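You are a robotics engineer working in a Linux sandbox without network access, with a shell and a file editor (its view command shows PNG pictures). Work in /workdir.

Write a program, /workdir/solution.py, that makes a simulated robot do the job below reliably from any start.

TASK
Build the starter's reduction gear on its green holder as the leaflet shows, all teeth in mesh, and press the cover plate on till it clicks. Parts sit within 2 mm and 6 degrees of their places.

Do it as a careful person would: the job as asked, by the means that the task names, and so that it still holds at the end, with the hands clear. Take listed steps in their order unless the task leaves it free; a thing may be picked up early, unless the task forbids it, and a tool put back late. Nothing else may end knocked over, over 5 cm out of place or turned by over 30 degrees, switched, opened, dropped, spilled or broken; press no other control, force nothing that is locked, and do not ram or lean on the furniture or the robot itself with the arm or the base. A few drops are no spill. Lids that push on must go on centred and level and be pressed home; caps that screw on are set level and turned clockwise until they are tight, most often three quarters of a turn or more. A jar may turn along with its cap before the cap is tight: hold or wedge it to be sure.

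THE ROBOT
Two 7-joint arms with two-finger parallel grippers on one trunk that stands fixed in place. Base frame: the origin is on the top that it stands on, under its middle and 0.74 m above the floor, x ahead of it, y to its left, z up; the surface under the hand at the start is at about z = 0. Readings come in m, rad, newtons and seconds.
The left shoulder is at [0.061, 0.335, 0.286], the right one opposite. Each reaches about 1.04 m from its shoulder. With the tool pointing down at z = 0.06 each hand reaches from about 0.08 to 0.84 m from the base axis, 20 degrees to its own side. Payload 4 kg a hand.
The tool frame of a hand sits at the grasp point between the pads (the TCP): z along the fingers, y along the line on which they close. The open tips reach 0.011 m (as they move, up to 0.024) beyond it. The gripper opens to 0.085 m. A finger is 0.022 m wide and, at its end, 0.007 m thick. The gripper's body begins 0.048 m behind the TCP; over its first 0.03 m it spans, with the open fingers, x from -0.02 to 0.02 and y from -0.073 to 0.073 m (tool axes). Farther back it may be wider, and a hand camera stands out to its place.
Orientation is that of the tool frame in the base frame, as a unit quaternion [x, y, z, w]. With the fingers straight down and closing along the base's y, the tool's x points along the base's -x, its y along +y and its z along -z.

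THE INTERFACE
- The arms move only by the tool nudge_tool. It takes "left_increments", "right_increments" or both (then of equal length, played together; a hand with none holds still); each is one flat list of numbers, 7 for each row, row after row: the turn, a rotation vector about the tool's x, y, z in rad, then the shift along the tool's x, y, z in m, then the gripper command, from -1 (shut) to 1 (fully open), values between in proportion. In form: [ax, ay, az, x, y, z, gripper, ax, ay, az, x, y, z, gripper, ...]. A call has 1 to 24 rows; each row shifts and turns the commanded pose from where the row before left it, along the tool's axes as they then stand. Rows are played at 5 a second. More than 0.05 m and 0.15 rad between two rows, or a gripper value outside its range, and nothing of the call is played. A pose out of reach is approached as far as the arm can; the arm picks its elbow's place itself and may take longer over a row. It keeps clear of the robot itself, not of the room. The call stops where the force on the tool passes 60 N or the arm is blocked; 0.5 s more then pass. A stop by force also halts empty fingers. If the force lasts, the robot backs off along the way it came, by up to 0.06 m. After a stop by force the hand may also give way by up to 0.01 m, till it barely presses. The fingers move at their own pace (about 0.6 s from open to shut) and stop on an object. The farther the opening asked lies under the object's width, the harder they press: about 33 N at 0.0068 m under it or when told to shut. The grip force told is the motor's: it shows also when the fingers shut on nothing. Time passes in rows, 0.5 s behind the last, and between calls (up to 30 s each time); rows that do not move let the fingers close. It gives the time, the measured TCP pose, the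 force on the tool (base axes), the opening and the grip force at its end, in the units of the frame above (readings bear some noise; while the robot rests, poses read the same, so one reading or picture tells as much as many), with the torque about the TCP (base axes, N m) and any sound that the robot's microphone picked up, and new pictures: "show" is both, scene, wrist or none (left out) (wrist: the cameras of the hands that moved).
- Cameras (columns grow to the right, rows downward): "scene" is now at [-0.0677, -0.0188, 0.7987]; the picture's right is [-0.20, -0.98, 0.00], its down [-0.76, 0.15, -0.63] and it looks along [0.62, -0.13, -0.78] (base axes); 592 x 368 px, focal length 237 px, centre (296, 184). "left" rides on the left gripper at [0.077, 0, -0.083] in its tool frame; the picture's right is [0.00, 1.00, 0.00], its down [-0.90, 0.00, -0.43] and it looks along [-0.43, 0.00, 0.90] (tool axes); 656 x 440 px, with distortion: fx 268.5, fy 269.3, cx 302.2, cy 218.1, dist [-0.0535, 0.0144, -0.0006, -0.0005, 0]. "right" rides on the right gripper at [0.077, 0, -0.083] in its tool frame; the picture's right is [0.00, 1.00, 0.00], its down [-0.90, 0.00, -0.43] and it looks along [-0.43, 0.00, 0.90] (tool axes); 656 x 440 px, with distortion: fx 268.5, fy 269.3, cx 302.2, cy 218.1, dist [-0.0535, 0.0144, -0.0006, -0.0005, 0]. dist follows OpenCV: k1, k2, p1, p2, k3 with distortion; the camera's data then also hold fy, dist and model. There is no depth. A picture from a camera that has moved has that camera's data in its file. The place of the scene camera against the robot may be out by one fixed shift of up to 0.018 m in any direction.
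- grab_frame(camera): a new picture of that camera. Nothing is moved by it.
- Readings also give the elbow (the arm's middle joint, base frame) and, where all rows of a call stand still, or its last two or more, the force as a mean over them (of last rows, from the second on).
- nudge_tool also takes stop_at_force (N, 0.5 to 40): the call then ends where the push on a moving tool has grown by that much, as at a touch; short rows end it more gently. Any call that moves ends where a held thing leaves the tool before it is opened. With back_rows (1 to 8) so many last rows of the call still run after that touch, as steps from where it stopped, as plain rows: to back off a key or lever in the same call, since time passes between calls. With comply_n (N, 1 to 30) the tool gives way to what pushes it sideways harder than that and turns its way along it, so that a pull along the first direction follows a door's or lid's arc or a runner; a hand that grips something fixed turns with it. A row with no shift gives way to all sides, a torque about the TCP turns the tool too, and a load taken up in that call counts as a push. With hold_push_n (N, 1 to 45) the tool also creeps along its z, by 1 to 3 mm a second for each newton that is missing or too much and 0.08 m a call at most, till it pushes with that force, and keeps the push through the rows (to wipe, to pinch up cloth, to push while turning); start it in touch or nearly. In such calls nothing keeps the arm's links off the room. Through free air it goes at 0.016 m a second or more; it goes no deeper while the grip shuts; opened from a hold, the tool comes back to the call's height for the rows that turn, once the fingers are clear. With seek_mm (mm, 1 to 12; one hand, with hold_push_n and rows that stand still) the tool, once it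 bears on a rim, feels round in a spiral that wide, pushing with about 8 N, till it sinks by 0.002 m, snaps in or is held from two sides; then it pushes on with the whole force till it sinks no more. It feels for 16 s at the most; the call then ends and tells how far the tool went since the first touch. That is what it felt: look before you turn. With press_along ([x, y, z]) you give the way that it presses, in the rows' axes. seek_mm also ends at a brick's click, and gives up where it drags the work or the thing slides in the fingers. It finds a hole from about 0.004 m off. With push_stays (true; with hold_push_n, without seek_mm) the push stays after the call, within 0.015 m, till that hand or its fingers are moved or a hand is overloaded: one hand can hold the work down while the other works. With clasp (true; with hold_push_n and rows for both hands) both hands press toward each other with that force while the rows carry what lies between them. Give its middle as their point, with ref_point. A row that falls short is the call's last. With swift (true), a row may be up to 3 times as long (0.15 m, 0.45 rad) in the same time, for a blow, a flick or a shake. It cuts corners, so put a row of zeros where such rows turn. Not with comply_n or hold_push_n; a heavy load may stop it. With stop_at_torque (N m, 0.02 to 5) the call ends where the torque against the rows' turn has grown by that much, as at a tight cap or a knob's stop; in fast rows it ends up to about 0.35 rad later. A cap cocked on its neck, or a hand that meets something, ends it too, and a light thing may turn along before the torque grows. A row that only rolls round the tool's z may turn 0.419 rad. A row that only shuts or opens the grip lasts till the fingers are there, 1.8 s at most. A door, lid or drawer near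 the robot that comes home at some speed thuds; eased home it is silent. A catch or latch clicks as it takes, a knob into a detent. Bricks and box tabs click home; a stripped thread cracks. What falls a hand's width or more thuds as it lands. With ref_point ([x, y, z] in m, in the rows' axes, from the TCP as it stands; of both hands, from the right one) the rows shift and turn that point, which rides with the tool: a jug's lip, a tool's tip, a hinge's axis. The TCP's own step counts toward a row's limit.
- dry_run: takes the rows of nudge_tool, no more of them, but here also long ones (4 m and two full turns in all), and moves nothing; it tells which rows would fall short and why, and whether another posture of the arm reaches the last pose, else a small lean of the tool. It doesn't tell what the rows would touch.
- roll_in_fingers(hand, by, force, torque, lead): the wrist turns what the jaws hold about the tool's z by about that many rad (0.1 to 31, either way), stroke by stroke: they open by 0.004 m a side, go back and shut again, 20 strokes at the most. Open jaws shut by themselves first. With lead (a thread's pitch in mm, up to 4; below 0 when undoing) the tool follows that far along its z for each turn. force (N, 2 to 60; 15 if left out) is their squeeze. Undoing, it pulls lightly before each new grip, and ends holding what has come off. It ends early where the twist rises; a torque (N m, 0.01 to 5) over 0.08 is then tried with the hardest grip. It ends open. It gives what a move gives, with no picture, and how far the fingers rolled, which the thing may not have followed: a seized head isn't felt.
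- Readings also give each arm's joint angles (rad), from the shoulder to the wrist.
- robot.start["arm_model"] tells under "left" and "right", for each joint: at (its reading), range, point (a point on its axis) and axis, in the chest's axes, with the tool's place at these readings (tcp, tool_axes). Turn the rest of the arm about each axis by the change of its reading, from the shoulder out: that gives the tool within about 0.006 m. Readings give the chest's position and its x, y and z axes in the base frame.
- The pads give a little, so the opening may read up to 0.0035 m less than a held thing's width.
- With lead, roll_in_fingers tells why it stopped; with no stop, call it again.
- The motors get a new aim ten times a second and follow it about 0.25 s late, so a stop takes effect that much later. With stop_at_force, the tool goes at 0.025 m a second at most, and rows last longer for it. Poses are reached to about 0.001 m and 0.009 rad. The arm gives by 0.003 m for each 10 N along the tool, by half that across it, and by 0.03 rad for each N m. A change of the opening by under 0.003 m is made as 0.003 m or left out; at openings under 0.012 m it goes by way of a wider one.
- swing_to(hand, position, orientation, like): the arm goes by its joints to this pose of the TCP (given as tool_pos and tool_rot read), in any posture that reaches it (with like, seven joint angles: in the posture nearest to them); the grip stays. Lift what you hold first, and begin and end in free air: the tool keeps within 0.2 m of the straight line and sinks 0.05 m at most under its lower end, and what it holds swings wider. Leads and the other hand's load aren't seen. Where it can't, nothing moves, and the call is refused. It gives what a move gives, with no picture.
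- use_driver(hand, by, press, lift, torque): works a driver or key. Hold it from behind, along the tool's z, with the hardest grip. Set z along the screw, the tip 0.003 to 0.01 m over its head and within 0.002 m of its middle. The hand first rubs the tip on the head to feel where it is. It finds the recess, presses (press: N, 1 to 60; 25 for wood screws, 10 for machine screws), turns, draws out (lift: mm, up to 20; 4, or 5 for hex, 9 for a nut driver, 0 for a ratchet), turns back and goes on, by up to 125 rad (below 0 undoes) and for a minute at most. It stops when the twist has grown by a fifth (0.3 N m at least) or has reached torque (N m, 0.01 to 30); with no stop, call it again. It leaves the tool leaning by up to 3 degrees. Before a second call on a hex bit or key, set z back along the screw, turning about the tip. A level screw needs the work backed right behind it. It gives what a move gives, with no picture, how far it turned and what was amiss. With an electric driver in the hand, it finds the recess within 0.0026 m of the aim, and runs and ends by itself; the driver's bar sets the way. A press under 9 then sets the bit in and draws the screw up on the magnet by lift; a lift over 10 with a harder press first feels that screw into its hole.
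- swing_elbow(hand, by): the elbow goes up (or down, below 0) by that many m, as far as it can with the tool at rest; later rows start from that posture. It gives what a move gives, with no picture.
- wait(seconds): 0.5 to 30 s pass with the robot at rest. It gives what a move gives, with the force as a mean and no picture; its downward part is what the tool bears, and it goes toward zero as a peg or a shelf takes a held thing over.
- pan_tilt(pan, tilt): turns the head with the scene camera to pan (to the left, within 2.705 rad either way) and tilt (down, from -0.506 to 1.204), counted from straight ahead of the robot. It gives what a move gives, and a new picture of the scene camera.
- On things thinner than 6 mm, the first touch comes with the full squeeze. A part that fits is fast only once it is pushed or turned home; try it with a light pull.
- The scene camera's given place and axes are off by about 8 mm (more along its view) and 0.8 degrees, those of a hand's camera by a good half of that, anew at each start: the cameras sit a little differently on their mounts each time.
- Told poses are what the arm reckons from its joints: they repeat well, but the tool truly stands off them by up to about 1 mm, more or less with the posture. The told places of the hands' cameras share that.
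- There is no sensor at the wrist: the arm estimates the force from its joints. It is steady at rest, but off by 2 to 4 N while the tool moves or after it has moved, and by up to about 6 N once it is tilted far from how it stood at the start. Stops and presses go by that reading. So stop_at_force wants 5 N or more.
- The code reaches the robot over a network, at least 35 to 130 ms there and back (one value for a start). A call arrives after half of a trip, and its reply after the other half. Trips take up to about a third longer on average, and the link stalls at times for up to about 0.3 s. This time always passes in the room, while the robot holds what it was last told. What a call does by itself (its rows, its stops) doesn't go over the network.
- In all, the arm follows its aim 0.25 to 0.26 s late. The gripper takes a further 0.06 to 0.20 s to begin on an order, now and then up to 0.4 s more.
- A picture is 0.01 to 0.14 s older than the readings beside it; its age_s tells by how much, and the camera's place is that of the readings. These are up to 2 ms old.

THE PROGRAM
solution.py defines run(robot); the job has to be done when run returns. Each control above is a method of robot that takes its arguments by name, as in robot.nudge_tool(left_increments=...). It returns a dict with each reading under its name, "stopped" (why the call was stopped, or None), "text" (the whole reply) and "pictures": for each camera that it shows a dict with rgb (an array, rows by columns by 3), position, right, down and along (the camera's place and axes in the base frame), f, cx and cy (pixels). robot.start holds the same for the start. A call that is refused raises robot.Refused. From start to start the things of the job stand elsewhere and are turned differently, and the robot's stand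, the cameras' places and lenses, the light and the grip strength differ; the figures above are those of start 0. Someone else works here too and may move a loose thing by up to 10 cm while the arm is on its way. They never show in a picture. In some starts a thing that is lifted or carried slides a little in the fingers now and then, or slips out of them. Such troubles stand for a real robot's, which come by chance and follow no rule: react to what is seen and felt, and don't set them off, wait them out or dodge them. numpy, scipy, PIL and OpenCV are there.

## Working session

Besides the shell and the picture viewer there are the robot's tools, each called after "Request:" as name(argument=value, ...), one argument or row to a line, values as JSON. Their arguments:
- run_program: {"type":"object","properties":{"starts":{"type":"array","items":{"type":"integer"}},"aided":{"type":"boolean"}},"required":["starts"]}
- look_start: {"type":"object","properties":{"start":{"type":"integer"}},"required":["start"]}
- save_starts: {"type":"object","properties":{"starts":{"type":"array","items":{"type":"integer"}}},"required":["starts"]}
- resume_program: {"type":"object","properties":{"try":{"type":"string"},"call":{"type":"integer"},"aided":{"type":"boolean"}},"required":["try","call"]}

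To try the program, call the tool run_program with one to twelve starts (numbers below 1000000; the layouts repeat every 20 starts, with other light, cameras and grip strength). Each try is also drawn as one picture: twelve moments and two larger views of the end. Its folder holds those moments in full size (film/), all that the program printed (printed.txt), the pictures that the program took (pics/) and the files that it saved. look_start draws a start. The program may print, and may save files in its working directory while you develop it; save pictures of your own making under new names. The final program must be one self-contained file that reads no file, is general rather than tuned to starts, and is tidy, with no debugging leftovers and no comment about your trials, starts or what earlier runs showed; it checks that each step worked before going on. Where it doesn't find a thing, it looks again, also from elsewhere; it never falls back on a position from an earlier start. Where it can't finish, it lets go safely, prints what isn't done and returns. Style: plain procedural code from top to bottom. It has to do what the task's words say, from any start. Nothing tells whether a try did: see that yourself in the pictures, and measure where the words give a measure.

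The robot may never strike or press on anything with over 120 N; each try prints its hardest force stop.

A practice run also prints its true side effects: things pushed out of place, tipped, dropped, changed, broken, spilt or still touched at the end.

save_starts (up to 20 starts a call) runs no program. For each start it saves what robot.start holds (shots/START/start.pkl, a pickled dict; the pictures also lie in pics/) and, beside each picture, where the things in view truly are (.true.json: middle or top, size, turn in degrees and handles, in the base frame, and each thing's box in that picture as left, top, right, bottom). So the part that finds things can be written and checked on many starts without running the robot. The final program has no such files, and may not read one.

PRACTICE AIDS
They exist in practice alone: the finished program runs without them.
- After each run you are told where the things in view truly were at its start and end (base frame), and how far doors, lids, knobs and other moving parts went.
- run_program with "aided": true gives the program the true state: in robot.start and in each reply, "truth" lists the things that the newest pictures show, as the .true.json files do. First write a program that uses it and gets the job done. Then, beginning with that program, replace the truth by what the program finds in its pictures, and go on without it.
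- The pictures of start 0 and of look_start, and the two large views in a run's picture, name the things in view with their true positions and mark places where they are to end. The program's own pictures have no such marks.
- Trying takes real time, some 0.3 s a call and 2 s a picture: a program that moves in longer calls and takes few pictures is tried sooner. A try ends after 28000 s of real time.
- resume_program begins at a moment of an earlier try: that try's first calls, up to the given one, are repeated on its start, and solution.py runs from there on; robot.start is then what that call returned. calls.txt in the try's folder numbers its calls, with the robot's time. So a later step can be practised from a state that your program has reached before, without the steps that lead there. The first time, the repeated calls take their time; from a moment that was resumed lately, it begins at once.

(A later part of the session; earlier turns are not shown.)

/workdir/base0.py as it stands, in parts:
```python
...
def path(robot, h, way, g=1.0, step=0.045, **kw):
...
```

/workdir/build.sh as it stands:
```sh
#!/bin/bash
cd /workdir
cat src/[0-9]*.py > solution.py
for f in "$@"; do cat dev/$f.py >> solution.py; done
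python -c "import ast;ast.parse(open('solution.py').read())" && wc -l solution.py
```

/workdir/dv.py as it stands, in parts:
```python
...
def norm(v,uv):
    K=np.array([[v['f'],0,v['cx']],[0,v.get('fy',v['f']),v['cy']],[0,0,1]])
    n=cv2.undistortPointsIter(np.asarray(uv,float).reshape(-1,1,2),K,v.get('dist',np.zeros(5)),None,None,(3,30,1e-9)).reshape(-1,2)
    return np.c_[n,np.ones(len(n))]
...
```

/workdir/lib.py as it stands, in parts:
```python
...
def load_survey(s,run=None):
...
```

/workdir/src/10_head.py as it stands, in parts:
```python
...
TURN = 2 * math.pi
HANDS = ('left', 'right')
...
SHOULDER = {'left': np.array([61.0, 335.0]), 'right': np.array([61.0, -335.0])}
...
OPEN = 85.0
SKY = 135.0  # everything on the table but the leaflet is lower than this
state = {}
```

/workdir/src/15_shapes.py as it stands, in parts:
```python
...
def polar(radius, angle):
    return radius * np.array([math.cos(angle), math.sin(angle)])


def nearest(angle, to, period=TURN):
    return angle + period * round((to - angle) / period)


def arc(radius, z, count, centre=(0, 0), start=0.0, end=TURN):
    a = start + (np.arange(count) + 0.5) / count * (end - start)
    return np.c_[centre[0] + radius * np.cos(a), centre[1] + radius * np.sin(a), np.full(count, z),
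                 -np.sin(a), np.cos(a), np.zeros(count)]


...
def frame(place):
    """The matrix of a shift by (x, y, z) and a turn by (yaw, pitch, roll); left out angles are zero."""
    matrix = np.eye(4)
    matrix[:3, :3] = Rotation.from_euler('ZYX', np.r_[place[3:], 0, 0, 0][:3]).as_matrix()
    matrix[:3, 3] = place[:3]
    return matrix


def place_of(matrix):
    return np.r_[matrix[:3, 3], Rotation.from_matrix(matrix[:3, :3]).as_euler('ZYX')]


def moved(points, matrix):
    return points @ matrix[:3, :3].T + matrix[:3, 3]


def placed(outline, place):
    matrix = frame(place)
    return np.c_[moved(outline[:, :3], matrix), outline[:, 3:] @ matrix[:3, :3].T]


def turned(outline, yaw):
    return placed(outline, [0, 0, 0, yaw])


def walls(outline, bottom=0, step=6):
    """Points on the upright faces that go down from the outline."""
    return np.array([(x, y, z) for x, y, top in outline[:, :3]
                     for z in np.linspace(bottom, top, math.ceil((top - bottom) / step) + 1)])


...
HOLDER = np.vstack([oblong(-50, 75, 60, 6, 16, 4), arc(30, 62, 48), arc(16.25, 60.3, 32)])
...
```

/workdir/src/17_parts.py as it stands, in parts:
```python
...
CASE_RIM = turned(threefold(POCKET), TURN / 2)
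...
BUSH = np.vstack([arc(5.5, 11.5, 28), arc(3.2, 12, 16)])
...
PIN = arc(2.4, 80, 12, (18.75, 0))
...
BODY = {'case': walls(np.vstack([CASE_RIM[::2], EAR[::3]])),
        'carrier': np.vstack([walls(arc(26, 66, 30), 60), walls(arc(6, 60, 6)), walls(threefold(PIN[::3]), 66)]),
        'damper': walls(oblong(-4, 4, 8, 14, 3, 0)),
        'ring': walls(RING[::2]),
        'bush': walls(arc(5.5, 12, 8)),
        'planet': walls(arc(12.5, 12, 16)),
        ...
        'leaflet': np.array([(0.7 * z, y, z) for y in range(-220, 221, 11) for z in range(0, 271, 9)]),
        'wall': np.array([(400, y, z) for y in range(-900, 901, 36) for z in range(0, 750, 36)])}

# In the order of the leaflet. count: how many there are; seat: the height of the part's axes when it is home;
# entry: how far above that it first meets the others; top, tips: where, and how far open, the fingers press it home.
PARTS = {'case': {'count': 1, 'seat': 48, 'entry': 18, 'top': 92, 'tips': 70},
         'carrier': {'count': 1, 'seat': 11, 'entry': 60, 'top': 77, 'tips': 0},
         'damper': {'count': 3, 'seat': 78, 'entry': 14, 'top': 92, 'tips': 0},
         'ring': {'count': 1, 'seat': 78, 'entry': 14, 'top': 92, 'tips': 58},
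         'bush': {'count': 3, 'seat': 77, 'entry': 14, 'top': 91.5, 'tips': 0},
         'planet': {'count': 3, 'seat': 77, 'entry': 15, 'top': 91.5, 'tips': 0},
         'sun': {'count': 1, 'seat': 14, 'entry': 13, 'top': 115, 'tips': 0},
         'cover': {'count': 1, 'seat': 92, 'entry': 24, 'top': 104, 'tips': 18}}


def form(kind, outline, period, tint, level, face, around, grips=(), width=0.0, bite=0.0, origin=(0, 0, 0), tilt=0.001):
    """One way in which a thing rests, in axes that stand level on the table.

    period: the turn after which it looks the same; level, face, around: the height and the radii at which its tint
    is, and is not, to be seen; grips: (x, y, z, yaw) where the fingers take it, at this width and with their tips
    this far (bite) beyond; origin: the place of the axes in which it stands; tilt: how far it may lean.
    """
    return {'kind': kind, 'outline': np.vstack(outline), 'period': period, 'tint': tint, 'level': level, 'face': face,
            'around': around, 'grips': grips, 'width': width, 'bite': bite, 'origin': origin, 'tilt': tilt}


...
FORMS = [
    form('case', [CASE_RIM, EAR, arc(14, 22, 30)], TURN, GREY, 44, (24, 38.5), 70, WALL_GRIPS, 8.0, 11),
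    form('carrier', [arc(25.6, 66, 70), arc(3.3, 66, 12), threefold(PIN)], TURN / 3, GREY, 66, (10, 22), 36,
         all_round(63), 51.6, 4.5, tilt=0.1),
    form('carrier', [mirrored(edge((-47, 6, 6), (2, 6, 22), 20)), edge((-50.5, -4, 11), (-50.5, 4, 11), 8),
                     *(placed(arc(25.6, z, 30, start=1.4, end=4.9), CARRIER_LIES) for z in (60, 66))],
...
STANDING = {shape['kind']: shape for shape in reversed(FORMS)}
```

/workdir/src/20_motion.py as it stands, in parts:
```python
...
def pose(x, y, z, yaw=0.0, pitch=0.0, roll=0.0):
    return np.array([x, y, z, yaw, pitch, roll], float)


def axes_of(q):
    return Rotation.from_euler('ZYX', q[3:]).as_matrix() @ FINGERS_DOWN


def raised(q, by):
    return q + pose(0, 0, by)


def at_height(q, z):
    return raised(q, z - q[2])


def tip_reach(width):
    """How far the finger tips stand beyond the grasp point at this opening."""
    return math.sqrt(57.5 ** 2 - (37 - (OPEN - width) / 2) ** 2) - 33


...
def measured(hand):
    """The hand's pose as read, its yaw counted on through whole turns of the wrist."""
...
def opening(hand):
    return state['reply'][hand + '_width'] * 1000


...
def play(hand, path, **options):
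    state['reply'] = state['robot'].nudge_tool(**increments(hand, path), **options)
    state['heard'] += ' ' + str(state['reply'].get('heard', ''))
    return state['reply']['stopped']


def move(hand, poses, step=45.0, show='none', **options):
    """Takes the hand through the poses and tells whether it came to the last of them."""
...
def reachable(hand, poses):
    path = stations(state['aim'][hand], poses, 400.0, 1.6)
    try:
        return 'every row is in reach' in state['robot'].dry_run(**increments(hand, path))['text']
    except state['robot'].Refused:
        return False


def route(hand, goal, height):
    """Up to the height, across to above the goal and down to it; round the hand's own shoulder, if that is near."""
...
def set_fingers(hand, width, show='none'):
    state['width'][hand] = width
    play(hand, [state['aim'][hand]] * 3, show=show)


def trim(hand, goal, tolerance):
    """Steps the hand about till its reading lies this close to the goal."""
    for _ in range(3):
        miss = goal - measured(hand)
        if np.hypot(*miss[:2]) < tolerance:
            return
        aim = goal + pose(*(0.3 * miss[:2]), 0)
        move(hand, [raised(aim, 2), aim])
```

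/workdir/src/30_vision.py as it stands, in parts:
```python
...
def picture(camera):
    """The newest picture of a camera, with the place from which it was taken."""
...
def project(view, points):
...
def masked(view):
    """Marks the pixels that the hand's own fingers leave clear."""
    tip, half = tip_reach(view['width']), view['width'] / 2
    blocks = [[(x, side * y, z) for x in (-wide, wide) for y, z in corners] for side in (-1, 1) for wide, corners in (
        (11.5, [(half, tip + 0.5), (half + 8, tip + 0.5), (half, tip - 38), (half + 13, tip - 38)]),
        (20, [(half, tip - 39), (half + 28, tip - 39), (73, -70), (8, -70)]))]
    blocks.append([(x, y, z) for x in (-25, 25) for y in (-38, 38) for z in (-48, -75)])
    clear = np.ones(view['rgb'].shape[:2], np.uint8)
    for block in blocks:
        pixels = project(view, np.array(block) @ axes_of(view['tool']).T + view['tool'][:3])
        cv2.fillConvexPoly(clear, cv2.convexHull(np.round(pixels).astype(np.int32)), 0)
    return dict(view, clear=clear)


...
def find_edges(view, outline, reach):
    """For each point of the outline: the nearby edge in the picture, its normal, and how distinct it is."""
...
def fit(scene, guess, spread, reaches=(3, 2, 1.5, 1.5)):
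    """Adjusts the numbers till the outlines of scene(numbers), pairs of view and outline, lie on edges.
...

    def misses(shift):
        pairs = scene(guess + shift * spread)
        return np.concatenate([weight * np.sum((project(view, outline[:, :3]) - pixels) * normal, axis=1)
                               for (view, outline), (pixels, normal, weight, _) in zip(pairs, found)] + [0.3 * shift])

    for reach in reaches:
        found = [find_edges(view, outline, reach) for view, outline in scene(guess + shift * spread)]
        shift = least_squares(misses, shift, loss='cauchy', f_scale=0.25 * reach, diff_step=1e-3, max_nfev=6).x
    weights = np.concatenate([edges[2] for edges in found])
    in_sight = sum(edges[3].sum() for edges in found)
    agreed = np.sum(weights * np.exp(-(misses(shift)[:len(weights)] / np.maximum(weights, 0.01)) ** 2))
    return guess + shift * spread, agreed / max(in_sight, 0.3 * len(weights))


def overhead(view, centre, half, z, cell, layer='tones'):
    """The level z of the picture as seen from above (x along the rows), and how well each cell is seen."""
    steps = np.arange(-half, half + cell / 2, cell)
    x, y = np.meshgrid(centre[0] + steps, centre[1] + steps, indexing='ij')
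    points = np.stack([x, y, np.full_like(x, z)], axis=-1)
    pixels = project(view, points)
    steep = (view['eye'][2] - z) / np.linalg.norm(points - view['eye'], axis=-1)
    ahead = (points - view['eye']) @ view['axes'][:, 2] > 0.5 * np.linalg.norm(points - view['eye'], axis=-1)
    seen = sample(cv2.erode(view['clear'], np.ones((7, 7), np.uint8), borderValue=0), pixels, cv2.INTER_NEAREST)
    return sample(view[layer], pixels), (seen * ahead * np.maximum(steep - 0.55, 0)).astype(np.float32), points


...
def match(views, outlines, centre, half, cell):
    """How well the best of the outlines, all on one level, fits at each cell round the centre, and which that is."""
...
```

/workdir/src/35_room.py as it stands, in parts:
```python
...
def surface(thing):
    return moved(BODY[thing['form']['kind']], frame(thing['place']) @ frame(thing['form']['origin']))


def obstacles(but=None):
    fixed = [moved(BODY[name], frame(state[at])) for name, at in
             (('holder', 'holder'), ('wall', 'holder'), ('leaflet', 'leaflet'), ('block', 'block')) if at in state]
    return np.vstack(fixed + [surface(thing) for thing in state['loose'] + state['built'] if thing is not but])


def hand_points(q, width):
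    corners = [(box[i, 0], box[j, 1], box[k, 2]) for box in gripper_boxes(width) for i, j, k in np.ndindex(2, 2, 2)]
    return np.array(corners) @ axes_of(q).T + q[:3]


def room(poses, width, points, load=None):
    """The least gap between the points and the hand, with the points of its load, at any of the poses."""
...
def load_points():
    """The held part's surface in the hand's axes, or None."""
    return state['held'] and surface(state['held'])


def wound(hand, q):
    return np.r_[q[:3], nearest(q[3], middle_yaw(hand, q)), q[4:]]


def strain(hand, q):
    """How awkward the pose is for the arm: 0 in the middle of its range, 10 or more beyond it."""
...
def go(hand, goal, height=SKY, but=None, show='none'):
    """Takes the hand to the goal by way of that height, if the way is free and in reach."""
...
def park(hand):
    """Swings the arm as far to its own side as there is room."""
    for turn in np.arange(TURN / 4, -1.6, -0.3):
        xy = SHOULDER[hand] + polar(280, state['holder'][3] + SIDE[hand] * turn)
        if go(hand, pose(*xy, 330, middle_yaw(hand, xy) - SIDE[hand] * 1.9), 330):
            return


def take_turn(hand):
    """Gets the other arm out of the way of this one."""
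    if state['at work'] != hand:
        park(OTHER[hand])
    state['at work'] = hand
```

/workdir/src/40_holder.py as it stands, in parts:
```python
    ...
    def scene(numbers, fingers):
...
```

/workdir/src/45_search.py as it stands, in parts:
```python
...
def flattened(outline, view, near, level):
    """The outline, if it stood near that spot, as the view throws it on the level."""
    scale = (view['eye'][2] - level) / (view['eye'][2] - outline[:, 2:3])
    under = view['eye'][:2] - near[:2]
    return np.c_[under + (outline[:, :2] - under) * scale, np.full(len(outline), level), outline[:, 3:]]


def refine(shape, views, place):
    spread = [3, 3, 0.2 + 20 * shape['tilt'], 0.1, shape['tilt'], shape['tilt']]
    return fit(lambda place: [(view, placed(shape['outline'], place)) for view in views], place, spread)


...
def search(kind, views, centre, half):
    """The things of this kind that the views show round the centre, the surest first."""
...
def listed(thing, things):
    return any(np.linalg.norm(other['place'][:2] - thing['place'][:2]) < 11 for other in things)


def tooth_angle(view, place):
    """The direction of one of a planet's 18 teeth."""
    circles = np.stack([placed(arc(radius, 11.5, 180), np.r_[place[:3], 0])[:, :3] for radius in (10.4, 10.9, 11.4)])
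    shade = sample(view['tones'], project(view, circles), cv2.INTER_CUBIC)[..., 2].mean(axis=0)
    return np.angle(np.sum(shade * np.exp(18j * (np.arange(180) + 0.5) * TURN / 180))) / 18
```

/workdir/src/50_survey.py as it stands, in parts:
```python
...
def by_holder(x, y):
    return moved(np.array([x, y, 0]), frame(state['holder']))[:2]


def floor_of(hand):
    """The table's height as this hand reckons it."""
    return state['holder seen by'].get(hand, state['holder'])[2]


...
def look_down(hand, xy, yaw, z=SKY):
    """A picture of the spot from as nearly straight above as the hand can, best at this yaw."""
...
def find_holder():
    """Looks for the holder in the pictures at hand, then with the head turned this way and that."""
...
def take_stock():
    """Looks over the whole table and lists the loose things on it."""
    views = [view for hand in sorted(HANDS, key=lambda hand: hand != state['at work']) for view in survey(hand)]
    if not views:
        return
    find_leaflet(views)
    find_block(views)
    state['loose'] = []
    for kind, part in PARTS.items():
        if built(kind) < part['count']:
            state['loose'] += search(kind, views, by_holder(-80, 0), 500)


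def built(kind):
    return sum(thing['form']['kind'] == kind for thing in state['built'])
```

```bash
cd /workdir && df -h /workdir | tail -1 && python - <<'E'
s=open('src/17_parts.py').read()
s=s.replace("""        'wall': np.array""","""        'robot': walls(np.vstack([arc(56, 30, 36, (-8, 0)), arc(40, 700, 20, (-20, 0)),
                                  *(arc(46, 330, 24, SHOULDER[hand]) for hand in HANDS)]), step=15),
        'wall': np.array""")
a=s.index("# In the order of the leaflet"); b=s.index("def form(")
s=s[:a]+'''# In the order of the leaflet. count: how many there are; seat: the height of the part's axes when it is home;
# entry: how far above that it first meets the others; drop: how far above it is let go, at the least;
# lean: how far the hand may lean to put it in; top, tips: where, and how far open, the fingers press it home.
PARTS = {'case': {'count': 1, 'seat': 48, 'entry': 18, 'drop': 1.5, 'lean': 0.05, 'top': 92, 'tips': 70},
         'carrier': {'count': 1, 'seat': 11, 'entry': 60, 'drop': 20, 'lean': 0.95, 'top': 77, 'tips': 0},
         'damper': {'count': 3, 'seat': 78, 'entry': 14, 'drop': 4, 'lean': 0.05, 'top': 92, 'tips': 0},
         'ring': {'count': 1, 'seat': 78, 'entry': 14, 'drop': 4, 'lean': 0.05, 'top': 92, 'tips': 58},
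         'bush': {'count': 3, 'seat': 77, 'entry': 14, 'drop': 4, 'lean': 0.05, 'top': 91.5, 'tips': 0},
         'planet': {'count': 3, 'seat': 77, 'entry': 15, 'drop': 4, 'lean': 0.05, 'top': 91.5, 'tips': 0},
         'sun': {'count': 1, 'seat': 14, 'entry': 13, 'drop': 5.5, 'lean': 0.95, 'top': 115, 'tips': 0},
         'cover': {'count': 1, 'seat': 92, 'entry': 24, 'drop': 6, 'lean': 0.05, 'top': 104, 'tips': 18}}
RIM = 92.0  # the height of the case's rim on the holder


'''+s[b:]
open('src/17_parts.py','w').write(s)
s=open('src/35_room.py').read()
s=s.replace("    return np.vstack(fixed + [surface(thing) for thing in state['loose'] + state['built'] if thing is not but])",
"    things = [surface(thing) for thing in state['loose'] + state['built'] if thing is not but]\n    return np.vstack([BODY['robot'], *fixed, *things])")
open('src/35_room.py','w').write(s)
s=open('src/20_motion.py').read()
a=s.index('def trim(')
s=s[:a]+'''def trim(hand, goal, tolerance, lead=(0, 0, 0)):
    """Steps the hand about till the point that it leads (in its own axes) reads this close to where it should be."""
    for _ in range(4):
        miss = moved(np.array(lead), frame(goal)) - moved(np.array(lead), frame(measured(hand)))
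        if np.hypot(*miss[:2]) < tolerance:
            return
        aim = goal + pose(*(0.3 * miss[:2]), 0)
        move(hand, [raised(aim, 2), aim])


def bear_down(hand, force, **options):
    """Pushes straight down with this force."""
    down = axes_of(state['aim'][hand]).T @ [0, 0, -1]
    play(hand, [state['aim'][hand]] * 7, hold_push_n=force, press_along=[float(part) for part in down], **options)
    state['aim'][hand] = measured(hand)


'''
open('src/20_motion.py','w').write(s)
s=open('src/30_vision.py').read()
s=s.replace('''    return dict(view, clear=clear)
''','''    open_view = clear.copy()
    if state.get('held'):
        pixels = project(view, moved(load_points(), frame(view['tool'])))
        cv2.fillConvexPoly(clear, cv2.convexHull(np.round(pixels).astype(np.int32)), 0)
    return dict(view, clear=clear, past_fingers=open_view)
''').replace("Marks the pixels that the hand's own fingers leave clear.","Marks the pixels that the hand's own fingers, and what they hold, leave clear.")
open('src/30_vision.py','w').write(s)
s=open('src/50_survey.py').read()
s=s.replace("""            state['loose'] += search(kind, views, by_holder(-80, 0), 500)
""","""            found = [thing for thing in search(kind, views, by_holder(-80, 0), 500) if not listed(thing, state['loose'])]
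            state['loose'] += sorted(found, key=promise, reverse=True)[:part['count'] + 1]


def promise(thing):
    return thing['sure'] - np.linalg.norm(thing['place'][:2] - state['holder'][:2]) / 2500
""")
open('src/50_survey.py','w').write(s)
E
cat > src/60_pick.py <<'E'
# ---------------------------------------------------------------- picking a part up

SPARE = 12.0  # how much wider than a part the fingers open to take it


def lean_of(matrix):
    return math.acos(np.clip(matrix[2, 2], -1, 1))


def grasp_options(thing):
    """The ways (detour, cost, hand, pose) to close on the thing without touching anything else, the best first.

    The detour is 0 if the part can go straight into the gear, 1 if it has first to be stood on the table,
    and 2 if it has first to be laid somewhere else.
    """
    shape, points, options = thing['form'], obstacles(thing), []
    for x, y, z, yaw in shape['grips']:
        for lean in (0, 0.3, -0.3, 0.6, -0.6, 0.8, -0.8):
            grasp = frame([x, y, z, yaw, lean]) @ frame([-4 * np.sign(lean), 0, tip_reach(shape['width']) - shape['bite']])
            slant = lean_of(np.linalg.inv(frame(shape['origin'])) @ grasp)
            detour = 0 if slant < PARTS[shape['kind']]['lean'] else 1 if slant < 0.9 else 2
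            q = place_of(frame(thing['place']) @ grasp)
            costs = {hand: strain(hand, wound(hand, q)) for hand in HANDS}
            if min(costs.values()) >= 10:
                continue
            gap = room([q, raised(q, 40)], shape['width'] + SPARE, points)
            for hand, cost in costs.items():
                if cost < 10 and gap > 1.5:
                    cost += abs(lean) + 2 * slant + max(0, 10 - gap) / 4 + 0.7 * (hand != state['at work'])
                    options.append((detour, cost + 0.1 * abs(wound(hand, q)[3] - state['aim'][hand][3]), hand, wound(hand, q)))
    return sorted(options, key=lambda option: option[:2])


def choose_grasp(thing):
    """The hand, its pose and the detour of the best grasp that an arm reaches, or None."""
    options = grasp_options(thing)
    for detour, hand in dict.fromkeys((option[0], option[2]) for option in options):
        take_turn(hand)
        for q in [option[3] for option in options if option[0] == detour and option[2] == hand][:20]:
            if reachable(hand, route(hand, q, SKY)):
                return hand, q, detour
    return None


def revisit(thing, view):
    """Strikes the thing off the list, and lists the nearest of its kind that a close picture shows there instead."""
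    state['loose'] = [other for other in state['loose'] if other is not thing]
    kind = thing['form']['kind']
    found = [seen for seen in search(kind, [view], thing['place'], 130) if seen['sure'] > 0.62] if view else []
    if not found:
        return None
    seen = min(found, key=lambda seen: np.linalg.norm(seen['place'][:2] - thing['place'][:2]))
    if kind == 'planet':
        seen['place'][3] = tooth_angle(view, seen['place'])
    state['loose'] = [other for other in state['loose'] if not listed(other, [seen])] + [seen]
    return seen


def holds(hand):
    return state['held'] is not None and abs(opening(hand) - state['held']['form']['width']) < 2


def withdraw(hand, width, z=SKY):
    """Opens the fingers this far and draws them straight up."""
    set_fingers(hand, width)
    state['held'] = None
    move(hand, [at_height(state['aim'][hand], max(z, state['aim'][hand][2] + 20))], step=25)


def carrying_height(hand):
    load = moved(load_points(), frame(state['aim'][hand]))
    return max(SKY, 122 + state['aim'][hand][2] - load[:, 2].min())


def grasp(hand, q, thing, above):
    """Comes down over the thing, makes sure that it still lies there, closes on it and lifts it."""
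    shape = thing['form']
    relation = np.linalg.inv(frame(thing['place'])) @ frame(q)
    state['width'][hand] = shape['width'] + SPARE
    hover = raised(q, shape['bite'] + 14)
    if not (go(hand, at_height(q, max(hover[2] + 5, 120)), but=thing)
            and move(hand, [hover], step=15, show='wrist', stop_at_force=12)):
        return withdraw(hand, state['width'][hand])
    close = picture(hand)
    place, sure = refine(shape, [close], thing['place'])
    if sure < 0.4 or np.abs(place_of(frame(place) @ relation) - q)[:2].max() > 3:
        return withdraw(hand, state['width'][hand])
    thing['place'], _ = refine(shape, [above, close], thing['place'])
    target = place_of(frame(thing['place']) @ relation)
    q = np.r_[target[:3], nearest(target[3], q[3]), target[4:]]
    move(hand, [at_height(q, hover[2]), q], step=5, stop_at_force=9)
    if measured(hand)[2] > q[2] + 2.5:
        return withdraw(hand, state['width'][hand])
    set_fingers(hand, max(0.0, shape['width'] - 8))
    miss = place_of(np.linalg.inv(frame(measured(hand))) @ frame(q))
    state['held'] = {'form': shape, 'place': place_of(frame(miss * pose(1, 0, 1, 0, 1, 0)) @ np.linalg.inv(relation))}
    if not holds(hand):
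        return withdraw(hand, shape['width'] + SPARE)
    state['loose'] = [other for other in state['loose'] if other is not thing]
    move(hand, [raised(q, 8)], step=4)
    return move(hand, [at_height(q, carrying_height(hand))], step=25)


def fetch(kind):
    """Finds a part of this kind and lifts it. Gives the hand and the detour, or None."""
    if not any(thing['form']['kind'] == kind for thing in state['loose']):
        take_stock()
    thing = max((thing for thing in state['loose'] if thing['form']['kind'] == kind), key=promise, default=None)
    plan = thing and choose_grasp(thing)
    for _ in range(4):
        if thing is None:
            return None
        hand = state['at work']
        state['width'][hand] = OPEN
        above = look_down(hand, thing['place'], (plan[1] if plan else state['aim'][hand])[3])
        expected, thing = thing['place'], revisit(thing, above)
        plan = thing and choose_grasp(thing)
        if plan and plan[0] == hand and np.linalg.norm(thing['place'][:2] - expected[:2]) < 25:
            grasp(hand, plan[1], thing, above)
            if state['held']:
                return hand, plan[2]
    state['loose'] = [other for other in state['loose'] if other is not thing]
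    return None


def put_down(hand):
    """Sets the held part on a free patch of the table, standing if the hand can lean so far."""
    held, points, options = state['held'], obstacles(), []
    kind, floor = held['form']['kind'], floor_of(hand)
    spots = [by_holder(x, y) for x in range(-190, 101, 35) for y in range(-280, 281, 35)]
    gaps = [np.linalg.norm(points[points[:, 2] < SKY, :2] - xy, axis=1).min() for xy in spots]
    size = np.abs(held['form']['outline'][:, :2]).max()
    rests = [(held['form'], frame(held['place']))]
    if kind not in ('carrier', 'sun'):
        rests.insert(0, (STANDING[kind], frame(held['place']) @ frame(held['form']['origin'])))
    for rank, (shape, relation) in enumerate(rests):
        for xy, gap in zip(spots, gaps):
            for yaw in np.arange(0, TURN, TURN / 8) if gap > size + 25 else ():
                q = wound(hand, place_of(frame([*xy, floor, yaw]) @ np.linalg.inv(relation)))
                q = raised(q, floor - moved(load_points(), frame(q))[:, 2].min())
                cost = strain(hand, q) + strain(hand, wound(hand, pose(*xy, 30))) + max(0, size + 80 - gap) / 30
                options.append((cost + 5 * rank + 0.2 * abs(q[3] - state['aim'][hand][3]), q, shape, pose(*xy, floor, yaw)))
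    for _, q, shape, place in sorted(options, key=lambda option: option[0])[:40]:
        if (room([q], held['form']['width'] + SPARE, points) > 3 and reachable(hand, route(hand, q, SKY))
                and go(hand, raised(q, 40), carrying_height(hand))):
            move(hand, [raised(q, 6)], step=10, stop_at_force=9)
            move(hand, [raised(q, -1)], step=2, stop_at_force=6)
            state['loose'].append({'form': shape, 'place': place, 'sure': 1.0})
            break
        if not holds(hand):
            break
    withdraw(hand, held['form']['width'] + SPARE)


E
cat > src/70_seat.py <<'E'
# ---------------------------------------------------------------- putting a part into the gear

def carrier_outline():
    """The carrier's top in the gear, with the bushes that are on it by now."""
    pins = [turned(PIN, k * TURN / 3) for k in range(3)]
    bushes = [turned(placed(BUSH, [18.75, 0, 66]), k * TURN / 3) for k in range(built('bush'))]
    return placed(np.vstack(pins + bushes + [arc(3.3, 66, 12)]), [0, 0, PARTS['carrier']['seat']])


def see_gear(hand, kind, yaw):
    """Looks down on the gear, and notes where its axis and the carrier's pins are. Gives the picture, or None."""
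    view = look_down(hand, state['holder'], yaw, carrying_height(hand))
    if view is None:
        return None
    outline = placed(CASE_RIM, [0, 0, PARTS['case']['seat']]) if built('case') else HOLDER
    guess = state['holder seen by'].get(hand, state['holder'])
    state['axis'], sure = fit(lambda place: [(view, placed(outline, place))], guess, [2, 2, 0.2, 0.03])
    if kind in ('bush', 'planet'):
        centre, top = state['axis'][:3], carrier_outline()
        yaws = state['pin'] + np.arange(-TURN / 6, TURN / 6, 0.02)
        score, best, _ = match([view], [flattened(placed(top, [0, 0, centre[2], yaw]), view, centre, 90) for yaw in yaws],
                               centre, 30, 0.3)
        place, _ = fit(lambda place: [(view, placed(top, place))], [*centre, yaws[best[100, 100]]], [0.3, 0.3, 0.1, 0.05])
        state['pin'] = place[3]
    return view if sure > 0.4 else None


def homes(kind):
    """The places, all alike, in which the next part of this kind is at home."""
    axis, ear = state['axis'], state['axis'][3]
    pocket, pin = (first + built(kind) * TURN / 3 for first in (ear + TURN / 2, state['pin']))
    meshed = pin - (48 * (pin - ear - TURN / 2) - TURN / 2) / 18
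    out, yaw, count = {'case': ((0, 0), ear, 1), 'damper': (polar(42.95, pocket), pocket, 2),
                       'ring': ((0, 0), pocket, 3), 'bush': (polar(18.75, pin), 0, 18),
                       'planet': (polar(18.75, pin), meshed, 18)}.get(kind, ((0, 0), 0, 18))
    return [pose(*(axis[:2] + out), axis[2] + PARTS[kind]['seat'], yaw + k * TURN / count) for k in range(count)]


def seat_options(hand, kind):
    """Pairs of a home and the hand's pose that brings the held part there, the handiest first."""
    relation = frame(state['held']['place']) @ frame(state['held']['form']['origin'])
    options = [(home, wound(hand, place_of(frame(home) @ np.linalg.inv(relation)))) for home in homes(kind)]
    return sorted(options, key=lambda option: strain(hand, option[1]) + 0.2 * abs(option[1][3] - state['aim'][hand][3]))


def insert(hand, kind, q):
    """Lowers the held part, feeling for its hole if need be, as far as the fingers can go with it."""
    part, width = PARTS[kind], state['held']['form']['width']
    drop = part['drop']
    if kind != 'case':
        drop = max(drop, state['axis'][2] + RIM + 1 - hand_points(q, width)[:, 2].min())
    lead = load_points()[np.argmin(moved(load_points(), frame(q))[:, 2])]
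    for attempt in range(3):
        hover = raised(q, part['entry'] + 4)
        move(hand, [hover], step=20)
        trim(hand, hover, 0.45, lead)
        if move(hand, [raised(q, drop)], step=2, stop_at_force=6):
            return True
        if not holds(hand):
            return False
        bear_down(hand, 8, seek_mm=3 + attempt)
        if measured(hand)[2] < q[2] + drop + 2:
            return True
        move(hand, [raised(state['aim'][hand], 20)], step=20)
        if kind == 'sun':
            q = q + pose(0, 0, 0, 0.2)
    return False


def click_on(hand, q):
    """Presses the held cover down till it clicks."""
    move(hand, [raised(q, -3)], step=2, stop_at_force=6)
    state['heard'] = ''
    for force in (15, 25, 35, 45):
        bear_down(hand, force)
        if 'snap' in state['heard']:
            return True
    return False


def press_home(hand, kind, home):
    """Presses the part down with the finger tips, and tells whether its top has come down to where it should be."""
    part = PARTS[kind]
    q = pose(*home[:2], state['axis'][2] + part['top'] + tip_reach(part['tips']), state['aim'][hand][3])
    state['width'][hand] = part['tips']
    move(hand, [at_height(q, state['aim'][hand][2])])
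    move(hand, [raised(q, 12)], step=8, stop_at_force=8)
    move(hand, [raised(q, -4)], step=2, stop_at_force=7)
    if measured(hand)[2] > q[2] + 1.5:
        bear_down(hand, 15)
    down = measured(hand)[2] < q[2] + 1.5
    withdraw(hand, part['tips'])
    return down


def seat(hand, kind):
    """Puts the held part into the gear, and tells whether it is home."""
    shape = state['held']['form']
    view = see_gear(hand, kind, seat_options(hand, kind)[0][1][3])
    if view is None or not holds(hand):
        return False
    follow_load(view)
    for home, q in seat_options(hand, kind):
        if reachable(hand, route(hand, raised(q, PARTS[kind]['drop']), SKY)) and go(
                hand, raised(q, PARTS[kind]['entry'] + 20), carrying_height(hand)):
            break
    else:
        return False
    if not insert(hand, kind, q) or kind == 'cover' and not click_on(hand, q):
        return False
    withdraw(hand, shape['width'] + 7, state['aim'][hand][2] + 25)
    if kind != 'cover' and not press_home(hand, kind, home):
        return False
    state['built'].append({'form': STANDING[kind], 'place': home})
    return True


def follow_load(view):
    pass


def build_in(kind):
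    """Gets the next part of this kind into the gear, trying anew where that fails."""
    for _ in range(8):
        fetched = fetch(kind)
        if fetched is None:
            continue
        hand, detour = fetched
        if holds(hand) and not detour and seat(hand, kind):
            return True
        if holds(hand):
            move(hand, [at_height(state['aim'][hand], max(state['aim'][hand][2], carrying_height(hand)))], step=25)
            put_down(hand)
        else:
            withdraw(hand, OPEN)
    return False


E
cat > src/90_run.py <<'E'
# ---------------------------------------------------------------- the job

def begin(robot):
    state.clear()
    state.update({'robot': robot, 'reply': robot.start, 'heard': '', 'mount': {}, 'holder seen by': {}, 'at work': None,
                  'loose': [], 'built': [], 'held': None, 'pin': 0.0})
    state['aim'] = {hand: measured(hand) for hand in HANDS}
    state['width'] = {hand: OPEN for hand in HANDS}


def run(robot):
    begin(robot)
    if not find_holder():
        print('Not done: the green holder is nowhere to be seen, so no part is built in.')
        return
    take_stock()
    state['axis'] = state['holder']
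    steps = [kind for kind, part in PARTS.items() for _ in range(part['count'])]
    while steps and build_in(steps[0]):
        steps.pop(0)
    if state['at work']:
        park(state['at work'])
    print('Not done, still to be built in: ' + ', '.join(steps) if steps else 'The gear is built and its cover clicked on.')
E
cat > dev/log.py <<'E'


import pickle,time,sys,traceback
np.set_printoptions(suppress=True,precision=2,linewidth=200)
LOG=open('log.txt','w'); VIEWS=[]; CALLS=[0]; T0=time.time()
def log(*a): print(f"[{CALLS[0]} {state['reply'].get('time',0):.0f}s]",*a,file=LOG,flush=True)
def fmt(q): return '('+' '.join(f'{x:.1f}' for x in q[:3])+' | '+' '.join(f'{x:.3f}' for x in q[3:])+')'
class Counted:
    def __init__(s,r): s.r=r; s.start=r.start; s.Refused=r.Refused
    def __getattr__(s,n):
        f=getattr(s.r,n)
        def g(**k):
            CALLS[0]+=1
            r=f(**k)
            if n=='dry_run' and 'every row is in reach' not in r['text']: log('DRY',r['text'][:200].replace('\n',' '))
            return r
        return g
def wrap(name,after):
    f=globals()[name]
    def g(*a,**k):
        r=f(*a,**k); after(r,*a,**k); return r
    globals()[name]=g
def a_play(r,hand,path,**o):
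    m=measured(hand); e=m-path[-1]; rp=state['reply']
    if r or o.get('hold_push_n') or o.get('stop_at_force') or np.abs(e)[:3].max()>2.5 or np.abs(e)[3:].max()>0.03:
        log('  ',sys._getframe(2).f_code.co_name,sys._getframe(3).f_code.co_name,hand[0],fmt(m),'e',fmt(e),'F',rp[hand+'_ft_force'],'w %.1f'%opening(hand),{k:v for k,v in o.items() if k not in('show','press_along')},(r or '')[11:90],rp.get('heard',''))
    elif rp.get('heard'): log('  HEARD',rp['heard'])
wrap('play',a_play)
def a_picture(v,c):
    if c=='scene': return
    v['truth']=state['reply'].get('truth'); v['n']=CALLS[0]
    d={k:x for k,x in v.items() if k not in('tones','tints','clear','past_fingers','rgb')}
    d.update(png=cv2.imencode('.png',v['rgb'])[1],who=[sys._getframe(i).f_code.co_name for i in range(2,6)],held=state.get('held') and (FORMS.index(next(f for f in FORMS if f is state['held']['form'])) if 0 else [f is state['held']['form'] for f in FORMS].index(True),state['held']['place']),built=len(state['built']))
    VIEWS.append(d)
wrap('picture',a_picture)
def name(t): return t['form']['kind']+('' if t['form'] is STANDING[t['form']['kind']] else '-lying')
def snap():
    ix=lambda t:dict(t,form=[f is t['form'] for f in FORMS].index(True))
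    d={k:v for k,v in state.items() if k not in('robot','reply','loose','built','held')}
    d.update(loose=[ix(t) for t in state['loose']],built=[ix(t) for t in state['built']],held=state['held'] and ix(state['held']),calls=CALLS[0])
    pickle.dump(d,open(f'state{CALLS[0]:04d}.pkl','wb'))
def a_stock(r):
    log('STOCK',state['holder seen by'],state.get('block'),state['leaflet']); log('  ',' '.join(f"{name(t)}({t['place'][0]:.0f},{t['place'][1]:.0f}){t['sure']:.2f}" for t in state['loose'])); snap()
wrap('take_stock',a_stock)
wrap('revisit',lambda r,t,v:log(' revisit',name(t),fmt(t['place']),'->',r and (name(r),fmt(r['place']),round(r['sure'],2))))
wrap('choose_grasp',lambda r,t:log(' choose',name(t),r and (r[0],fmt(r[1]),r[2])))
wrap('refine',lambda r,sh,V,p:sys._getframe(2).f_code.co_name=='grasp' and log('  refine',len(V),fmt(r[0]-p),round(r[1],2)))
wrap('grasp',lambda r,h,q,t,a:log(' grasp',r,'w %.1f'%opening(h),state['held'] and fmt(state['held']['place'])))
wrap('see_gear',lambda r,h,k,y:log(' gear',r is not None,fmt(state['axis']),'pin %.3f'%state['pin']))
wrap('insert',lambda r,h,k,q:log(' insert',r,fmt(measured(h)-q)))
wrap('put_down',lambda r,h:log(' PUT DOWN'))
wrap('press_home',lambda r,h,k,home:log(' press',r))
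def a_build(r,k): log('BUILT',k,r,'real %.0f'%(time.time()-T0)); snap()
wrap('build_in',a_build)
def a_follow(r,v):
    h=state['held']; sh=h['form']; v=dict(v,clear=v['past_fingers'])
    p,s=fit(lambda p:[(v,placed(placed(sh['outline'],p),v['tool']))],h['place'],[2,2,2,0.05,0.05,0.05])
    log('  inhand',fmt(p-h['place']),round(s,2))
wrap('follow_load',a_follow)
_run=run
def run(robot):
    try: _run(Counted(robot))
    except Exception: log(traceback.format_exc()); raise
    finally: pickle.dump(VIEWS,open('views.pkl','wb'))
E
./build.sh log; python - <<'E'
import sys; sys.path.insert(0,'/workdir')
from lib import *
V,T=load_survey(0); st=dict(state); 
class R: start=pickle.load(open('/workdir/shots/0/start.pkl','rb'))
begin(R); state.update(st); state['leaflet']=np.r_[by_holder(150,0),state['holder'][2:]]; state['at work']='right'
survey=lambda h:V if h=='left' else []
import lib; lib.survey=survey; t=time.time(); lib.take_stock(); print(time.time()-t)
for th in state['loose']:
    t=time.time(); o=grasp_options(th); print(th['form']['kind'],th['place'],len(o),o[0] if o else None,round(time.time()-t,1))
E
```

```text
/dev/vda        252G  2.0G   80G   3% /
1196 solution.py
18.681787967681885
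case [321.77 112.89  -0.88   5.67   0.    -0.  ] 181 (0, np.float64(0.12372508545423694), 'right', array([336.07, 147.98,  56.54,  -0.39,   0.  ,  -0.  ])) 0.3
carrier [505.96 297.48  -0.81   1.68  -0.02  -0.03] 138 (0, np.float64(0.9189872933437768), 'left', array([503.89, 295.36,  78.43,   1.33,  -0.03,  -0.02])) 0.3
damper [202.53  79.81  -0.56   0.41   0.    -0.  ] 14 (0, np.float64(0.152810719570483), 'right', array([202.53,  79.81,  32.42,  -1.16,  -0.  ,  -0.  ])) 0.0
damper [ 261.02 -310.86   -0.7     2.97   -0.      0.  ] 18 (0, np.float64(2.171000684178497), 'left', array([ 261.02, -310.86,   32.28,    1.4 ,    0.  ,    0.  ])) 0.0
damper [227.61 -88.08  -0.68   2.93  -0.     0.  ] 20 (0, np.float64(0.19743861472518182), 'right', array([227.61, -88.08,  32.3 ,  -1.78,  -0.  ,  -0.  ])) 0.1
damper [ 244.05 -259.19   -0.68    2.83   -0.     -0.  ] 16 (0, np.float64(1.2611315434890726), 'left', array([ 244.05, -259.19,   32.31,    1.26,   -0.  ,    0.  ])) 0.0
ring [466.48  55.08  -0.3    0.94   0.01  -0.  ] 22 (0, np.float64(0.8738284042320732), 'left', array([466.6 ,  55.25,  24.47,   0.94,   0.01,  -0.  ])) 0.2
bush [ 322.06 -183.     -0.55   -0.1     0.     -0.  ] 176 (0, np.float64(0.1708590486575986), 'right', array([ 322.07, -183.  ,   31.15,   -0.8 ,    0.  ,   -0.  ])) 0.4
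bush [ 369.8  -157.65   -0.55   -0.19    0.     -0.  ] 168 (0, np.float64(0.17566533421766017), 'right', array([ 369.8 , -157.64,   31.15,   -0.89,   -0.  ,   -0.  ])) 0.5
bush [ 193.11 -180.9    -0.71   -0.11    0.      0.  ] 141 (0, np.float64(0.8026524806739151), 'left', array([ 193.11, -180.9 ,   30.99,    0.24,    0.  ,    0.  ])) 0.4
planet [467.14 -48.43  -0.56   0.12   0.    -0.  ] 77 (0, np.float64(0.25855948101036896), 'right', array([467.14, -48.42,  30.76,  -0.58,   0.  ,  -0.  ])) 0.5
planet [ 405.88 -189.57   -0.67   -0.03    0.      0.  ] 179 (0, np.float64(0.19107974323047128), 'right', array([ 405.88, -189.58,   30.64,   -1.08,    0.  ,    0.  ])) 0.3
sun [461.46 142.81  -0.72  -0.07  -0.     0.  ] 205 (0, np.float64(0.7579421229939061), 'right', array([461.46, 142.81, 108.78,  -0.42,  -0.  ,   0.  ])) 0.5
cover [ 461.84 -366.5    -0.7    -0.01    0.      0.  ] 140 (0, np.float64(0.2315030086435515), 'right', array([ 461.84, -366.5 ,   28.33,   -1.41,    0.  ,   -0.  ])) 0.3
```

```bash
cd /workdir && python - <<'E'
s=open('src/30_vision.py').read()
a=s.index("    def misses(shift):"); b=s.index("def overhead")
s=s[:a]+'''    def misses(shift):
        pairs = scene(guess + shift * spread)
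        return np.concatenate([np.sum((project(view, outline[:, :3]) - pixels) * normal, axis=1)
                               for (view, outline), (pixels, normal, _, _) in zip(pairs, found)])

    def softened(shift):
        miss = 4 * weights * misses(shift) / reach
        return np.r_[reach / 4 * np.sign(miss) * np.sqrt(np.log1p(miss * miss)), 0.3 * shift]

    for reach in reaches:
        found = [find_edges(view, outline, reach) for view, outline in scene(guess + shift * spread)]
        weights = np.concatenate([edges[2] for edges in found])
        shift = least_squares(softened, shift, max_nfev=6).x
    in_sight = sum(edges[3].sum() for edges in found)
    return guess + shift * spread, np.sum(weights * np.exp(-misses(shift) ** 2)) / max(in_sight, 0.3 * len(weights))


'''+s[b:]
open('src/30_vision.py','w').write(s)
s=open('src/17_parts.py').read()
s=s.replace("origin=(0, 0, 0), tilt=0.001)","origin=(0, 0, 0), tilt=0.0)")
open('src/17_parts.py','w').write(s)
s=open('src/50_survey.py').read()
s=s.replace("""    for kind, part in PARTS.items():
        if built(kind) < part['count']:""","""    for kind in sorted(PARTS, key=lambda kind: kind == 'damper'):
        if built(kind) < PARTS[kind]['count']:""").replace("[:part['count'] + 1]","[:PARTS[kind]['count'] + 1]")
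open('src/50_survey.py','w').write(s)
s=open('src/60_pick.py').read()
s=s.replace("""    found = [seen for seen in search(kind, [view], thing['place'], 130) if seen['sure'] > 0.62] if view else []
""","""    others = [other for other in state['loose'] if other['form']['kind'] != kind and other['sure'] > 0.8]
    found = [seen for seen in (search(kind, [view], thing['place'], 130) if view else ())
             if seen['sure'] > 0.62 and not listed(seen, others)]
""")
open('src/60_pick.py','w').write(s)
E
./build.sh log; python t4.py all 17 | cut -c1-400
```

```text
1201 solution.py
17 leaflet [97. -2.] 0 block [1. 2.] 0 |case 88* |carrier 60L* 45Lgulator 45Lar case |damper 88gulator 81* 80* 73* 69et gear |ring 91* |bush 95* 74nal nut 69* 64* |planet 98* 97* 78gulator 60* 46carrier |sun 81[365 427] 76* 48[310 248] |cover 96* 32 s
```

Request:
run_program(
  starts=[0],
  aided=true,
)

```text
start 0: the program ran to its end; ended at 463 s after 443 calls; force stops 0; side effects: none; picture: runs/022_start0/film.png
truly, at the start (base frame, m): gear case middle [0.328, 0.108, 0.022], turned -125.0 degrees; planet carrier middle [0.504, 0.296, 0.04], turned 7.0 degrees; ring gear middle [0.463, 0.056, 0.007], turned -96.0 degrees; sun gear middle [0.463, 0.144, 0.08], turned -95.0 degrees; planet bush middle [0.37, -0.158, 0.006], turned -1.0 degrees; planet gear middle [0.467, -0.048, 0.006], turned 75.0 degrees; planet bush middle [0.322, -0.183, 0.006], turned -165.0 degrees; planet gear middle [0.243, -0.255, 0.006], turned -161.0 degrees; gear damper middle [0.26, -0.311, 0.007], turned 170.0 degrees; planet gear middle [0.406, -0.19, 0.006], turned 170.0 degrees; cover plate middle [0.462, -0.367, 0.007], turned -30.0 degrees; wooden shaft block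 middle [0.466, 0.184, 0.032], turned -95.0 degrees; gear leaflet middle [0.625, -0.002, 0.133], turned -91.0 degrees; end cover middle [0.462, 0.435, 0.024], turned -100.0 degrees; blue regulator middle [0.352, 0.421, 0.01], turned -102.0 degrees
truly, at the end (base frame, m): gear case middle [0.364, -0.04, 0.07], turned -90.0 degrees; planet carrier middle [0.308, 0.135, 0.04], turned -45.0 degrees; ring gear middle [0.463, 0.056, 0.007], turned -96.0 degrees; sun gear middle [0.463, 0.144, 0.08], turned -95.0 degrees; gear damper middle [0.201, 0.079, 0.007], turned -158.0 degrees; planet gear middle [0.467, -0.048, 0.006], turned 75.0 degrees; gear damper middle [0.227, -0.09, 0.007], turned -13.0 degrees; planet gear middle [0.243, -0.255, 0.006], turned -161.0 degrees; cover plate middle [0.462, -0.367, 0.007], turned -30.0 degrees; bearing sleeve middle [0.277, 0.625, 0.005], turned -90.0 degrees; terminal bush middle [0.297, 0.44, 0.012], turned -90.0 degrees; large bearing middle [0.347, 0.625, 0.006], turned -90.0 degrees; small bearing middle [0.352, 0.56, 0.004], turned -90.0 degrees; brush box middle [0.35, 0.488, 0.01], turned -75.0 degrees
Not done, still to be built in: carrier, damper, damper, damper, ring, bush, bush, bush, planet, planet, planet, sun, cover
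```

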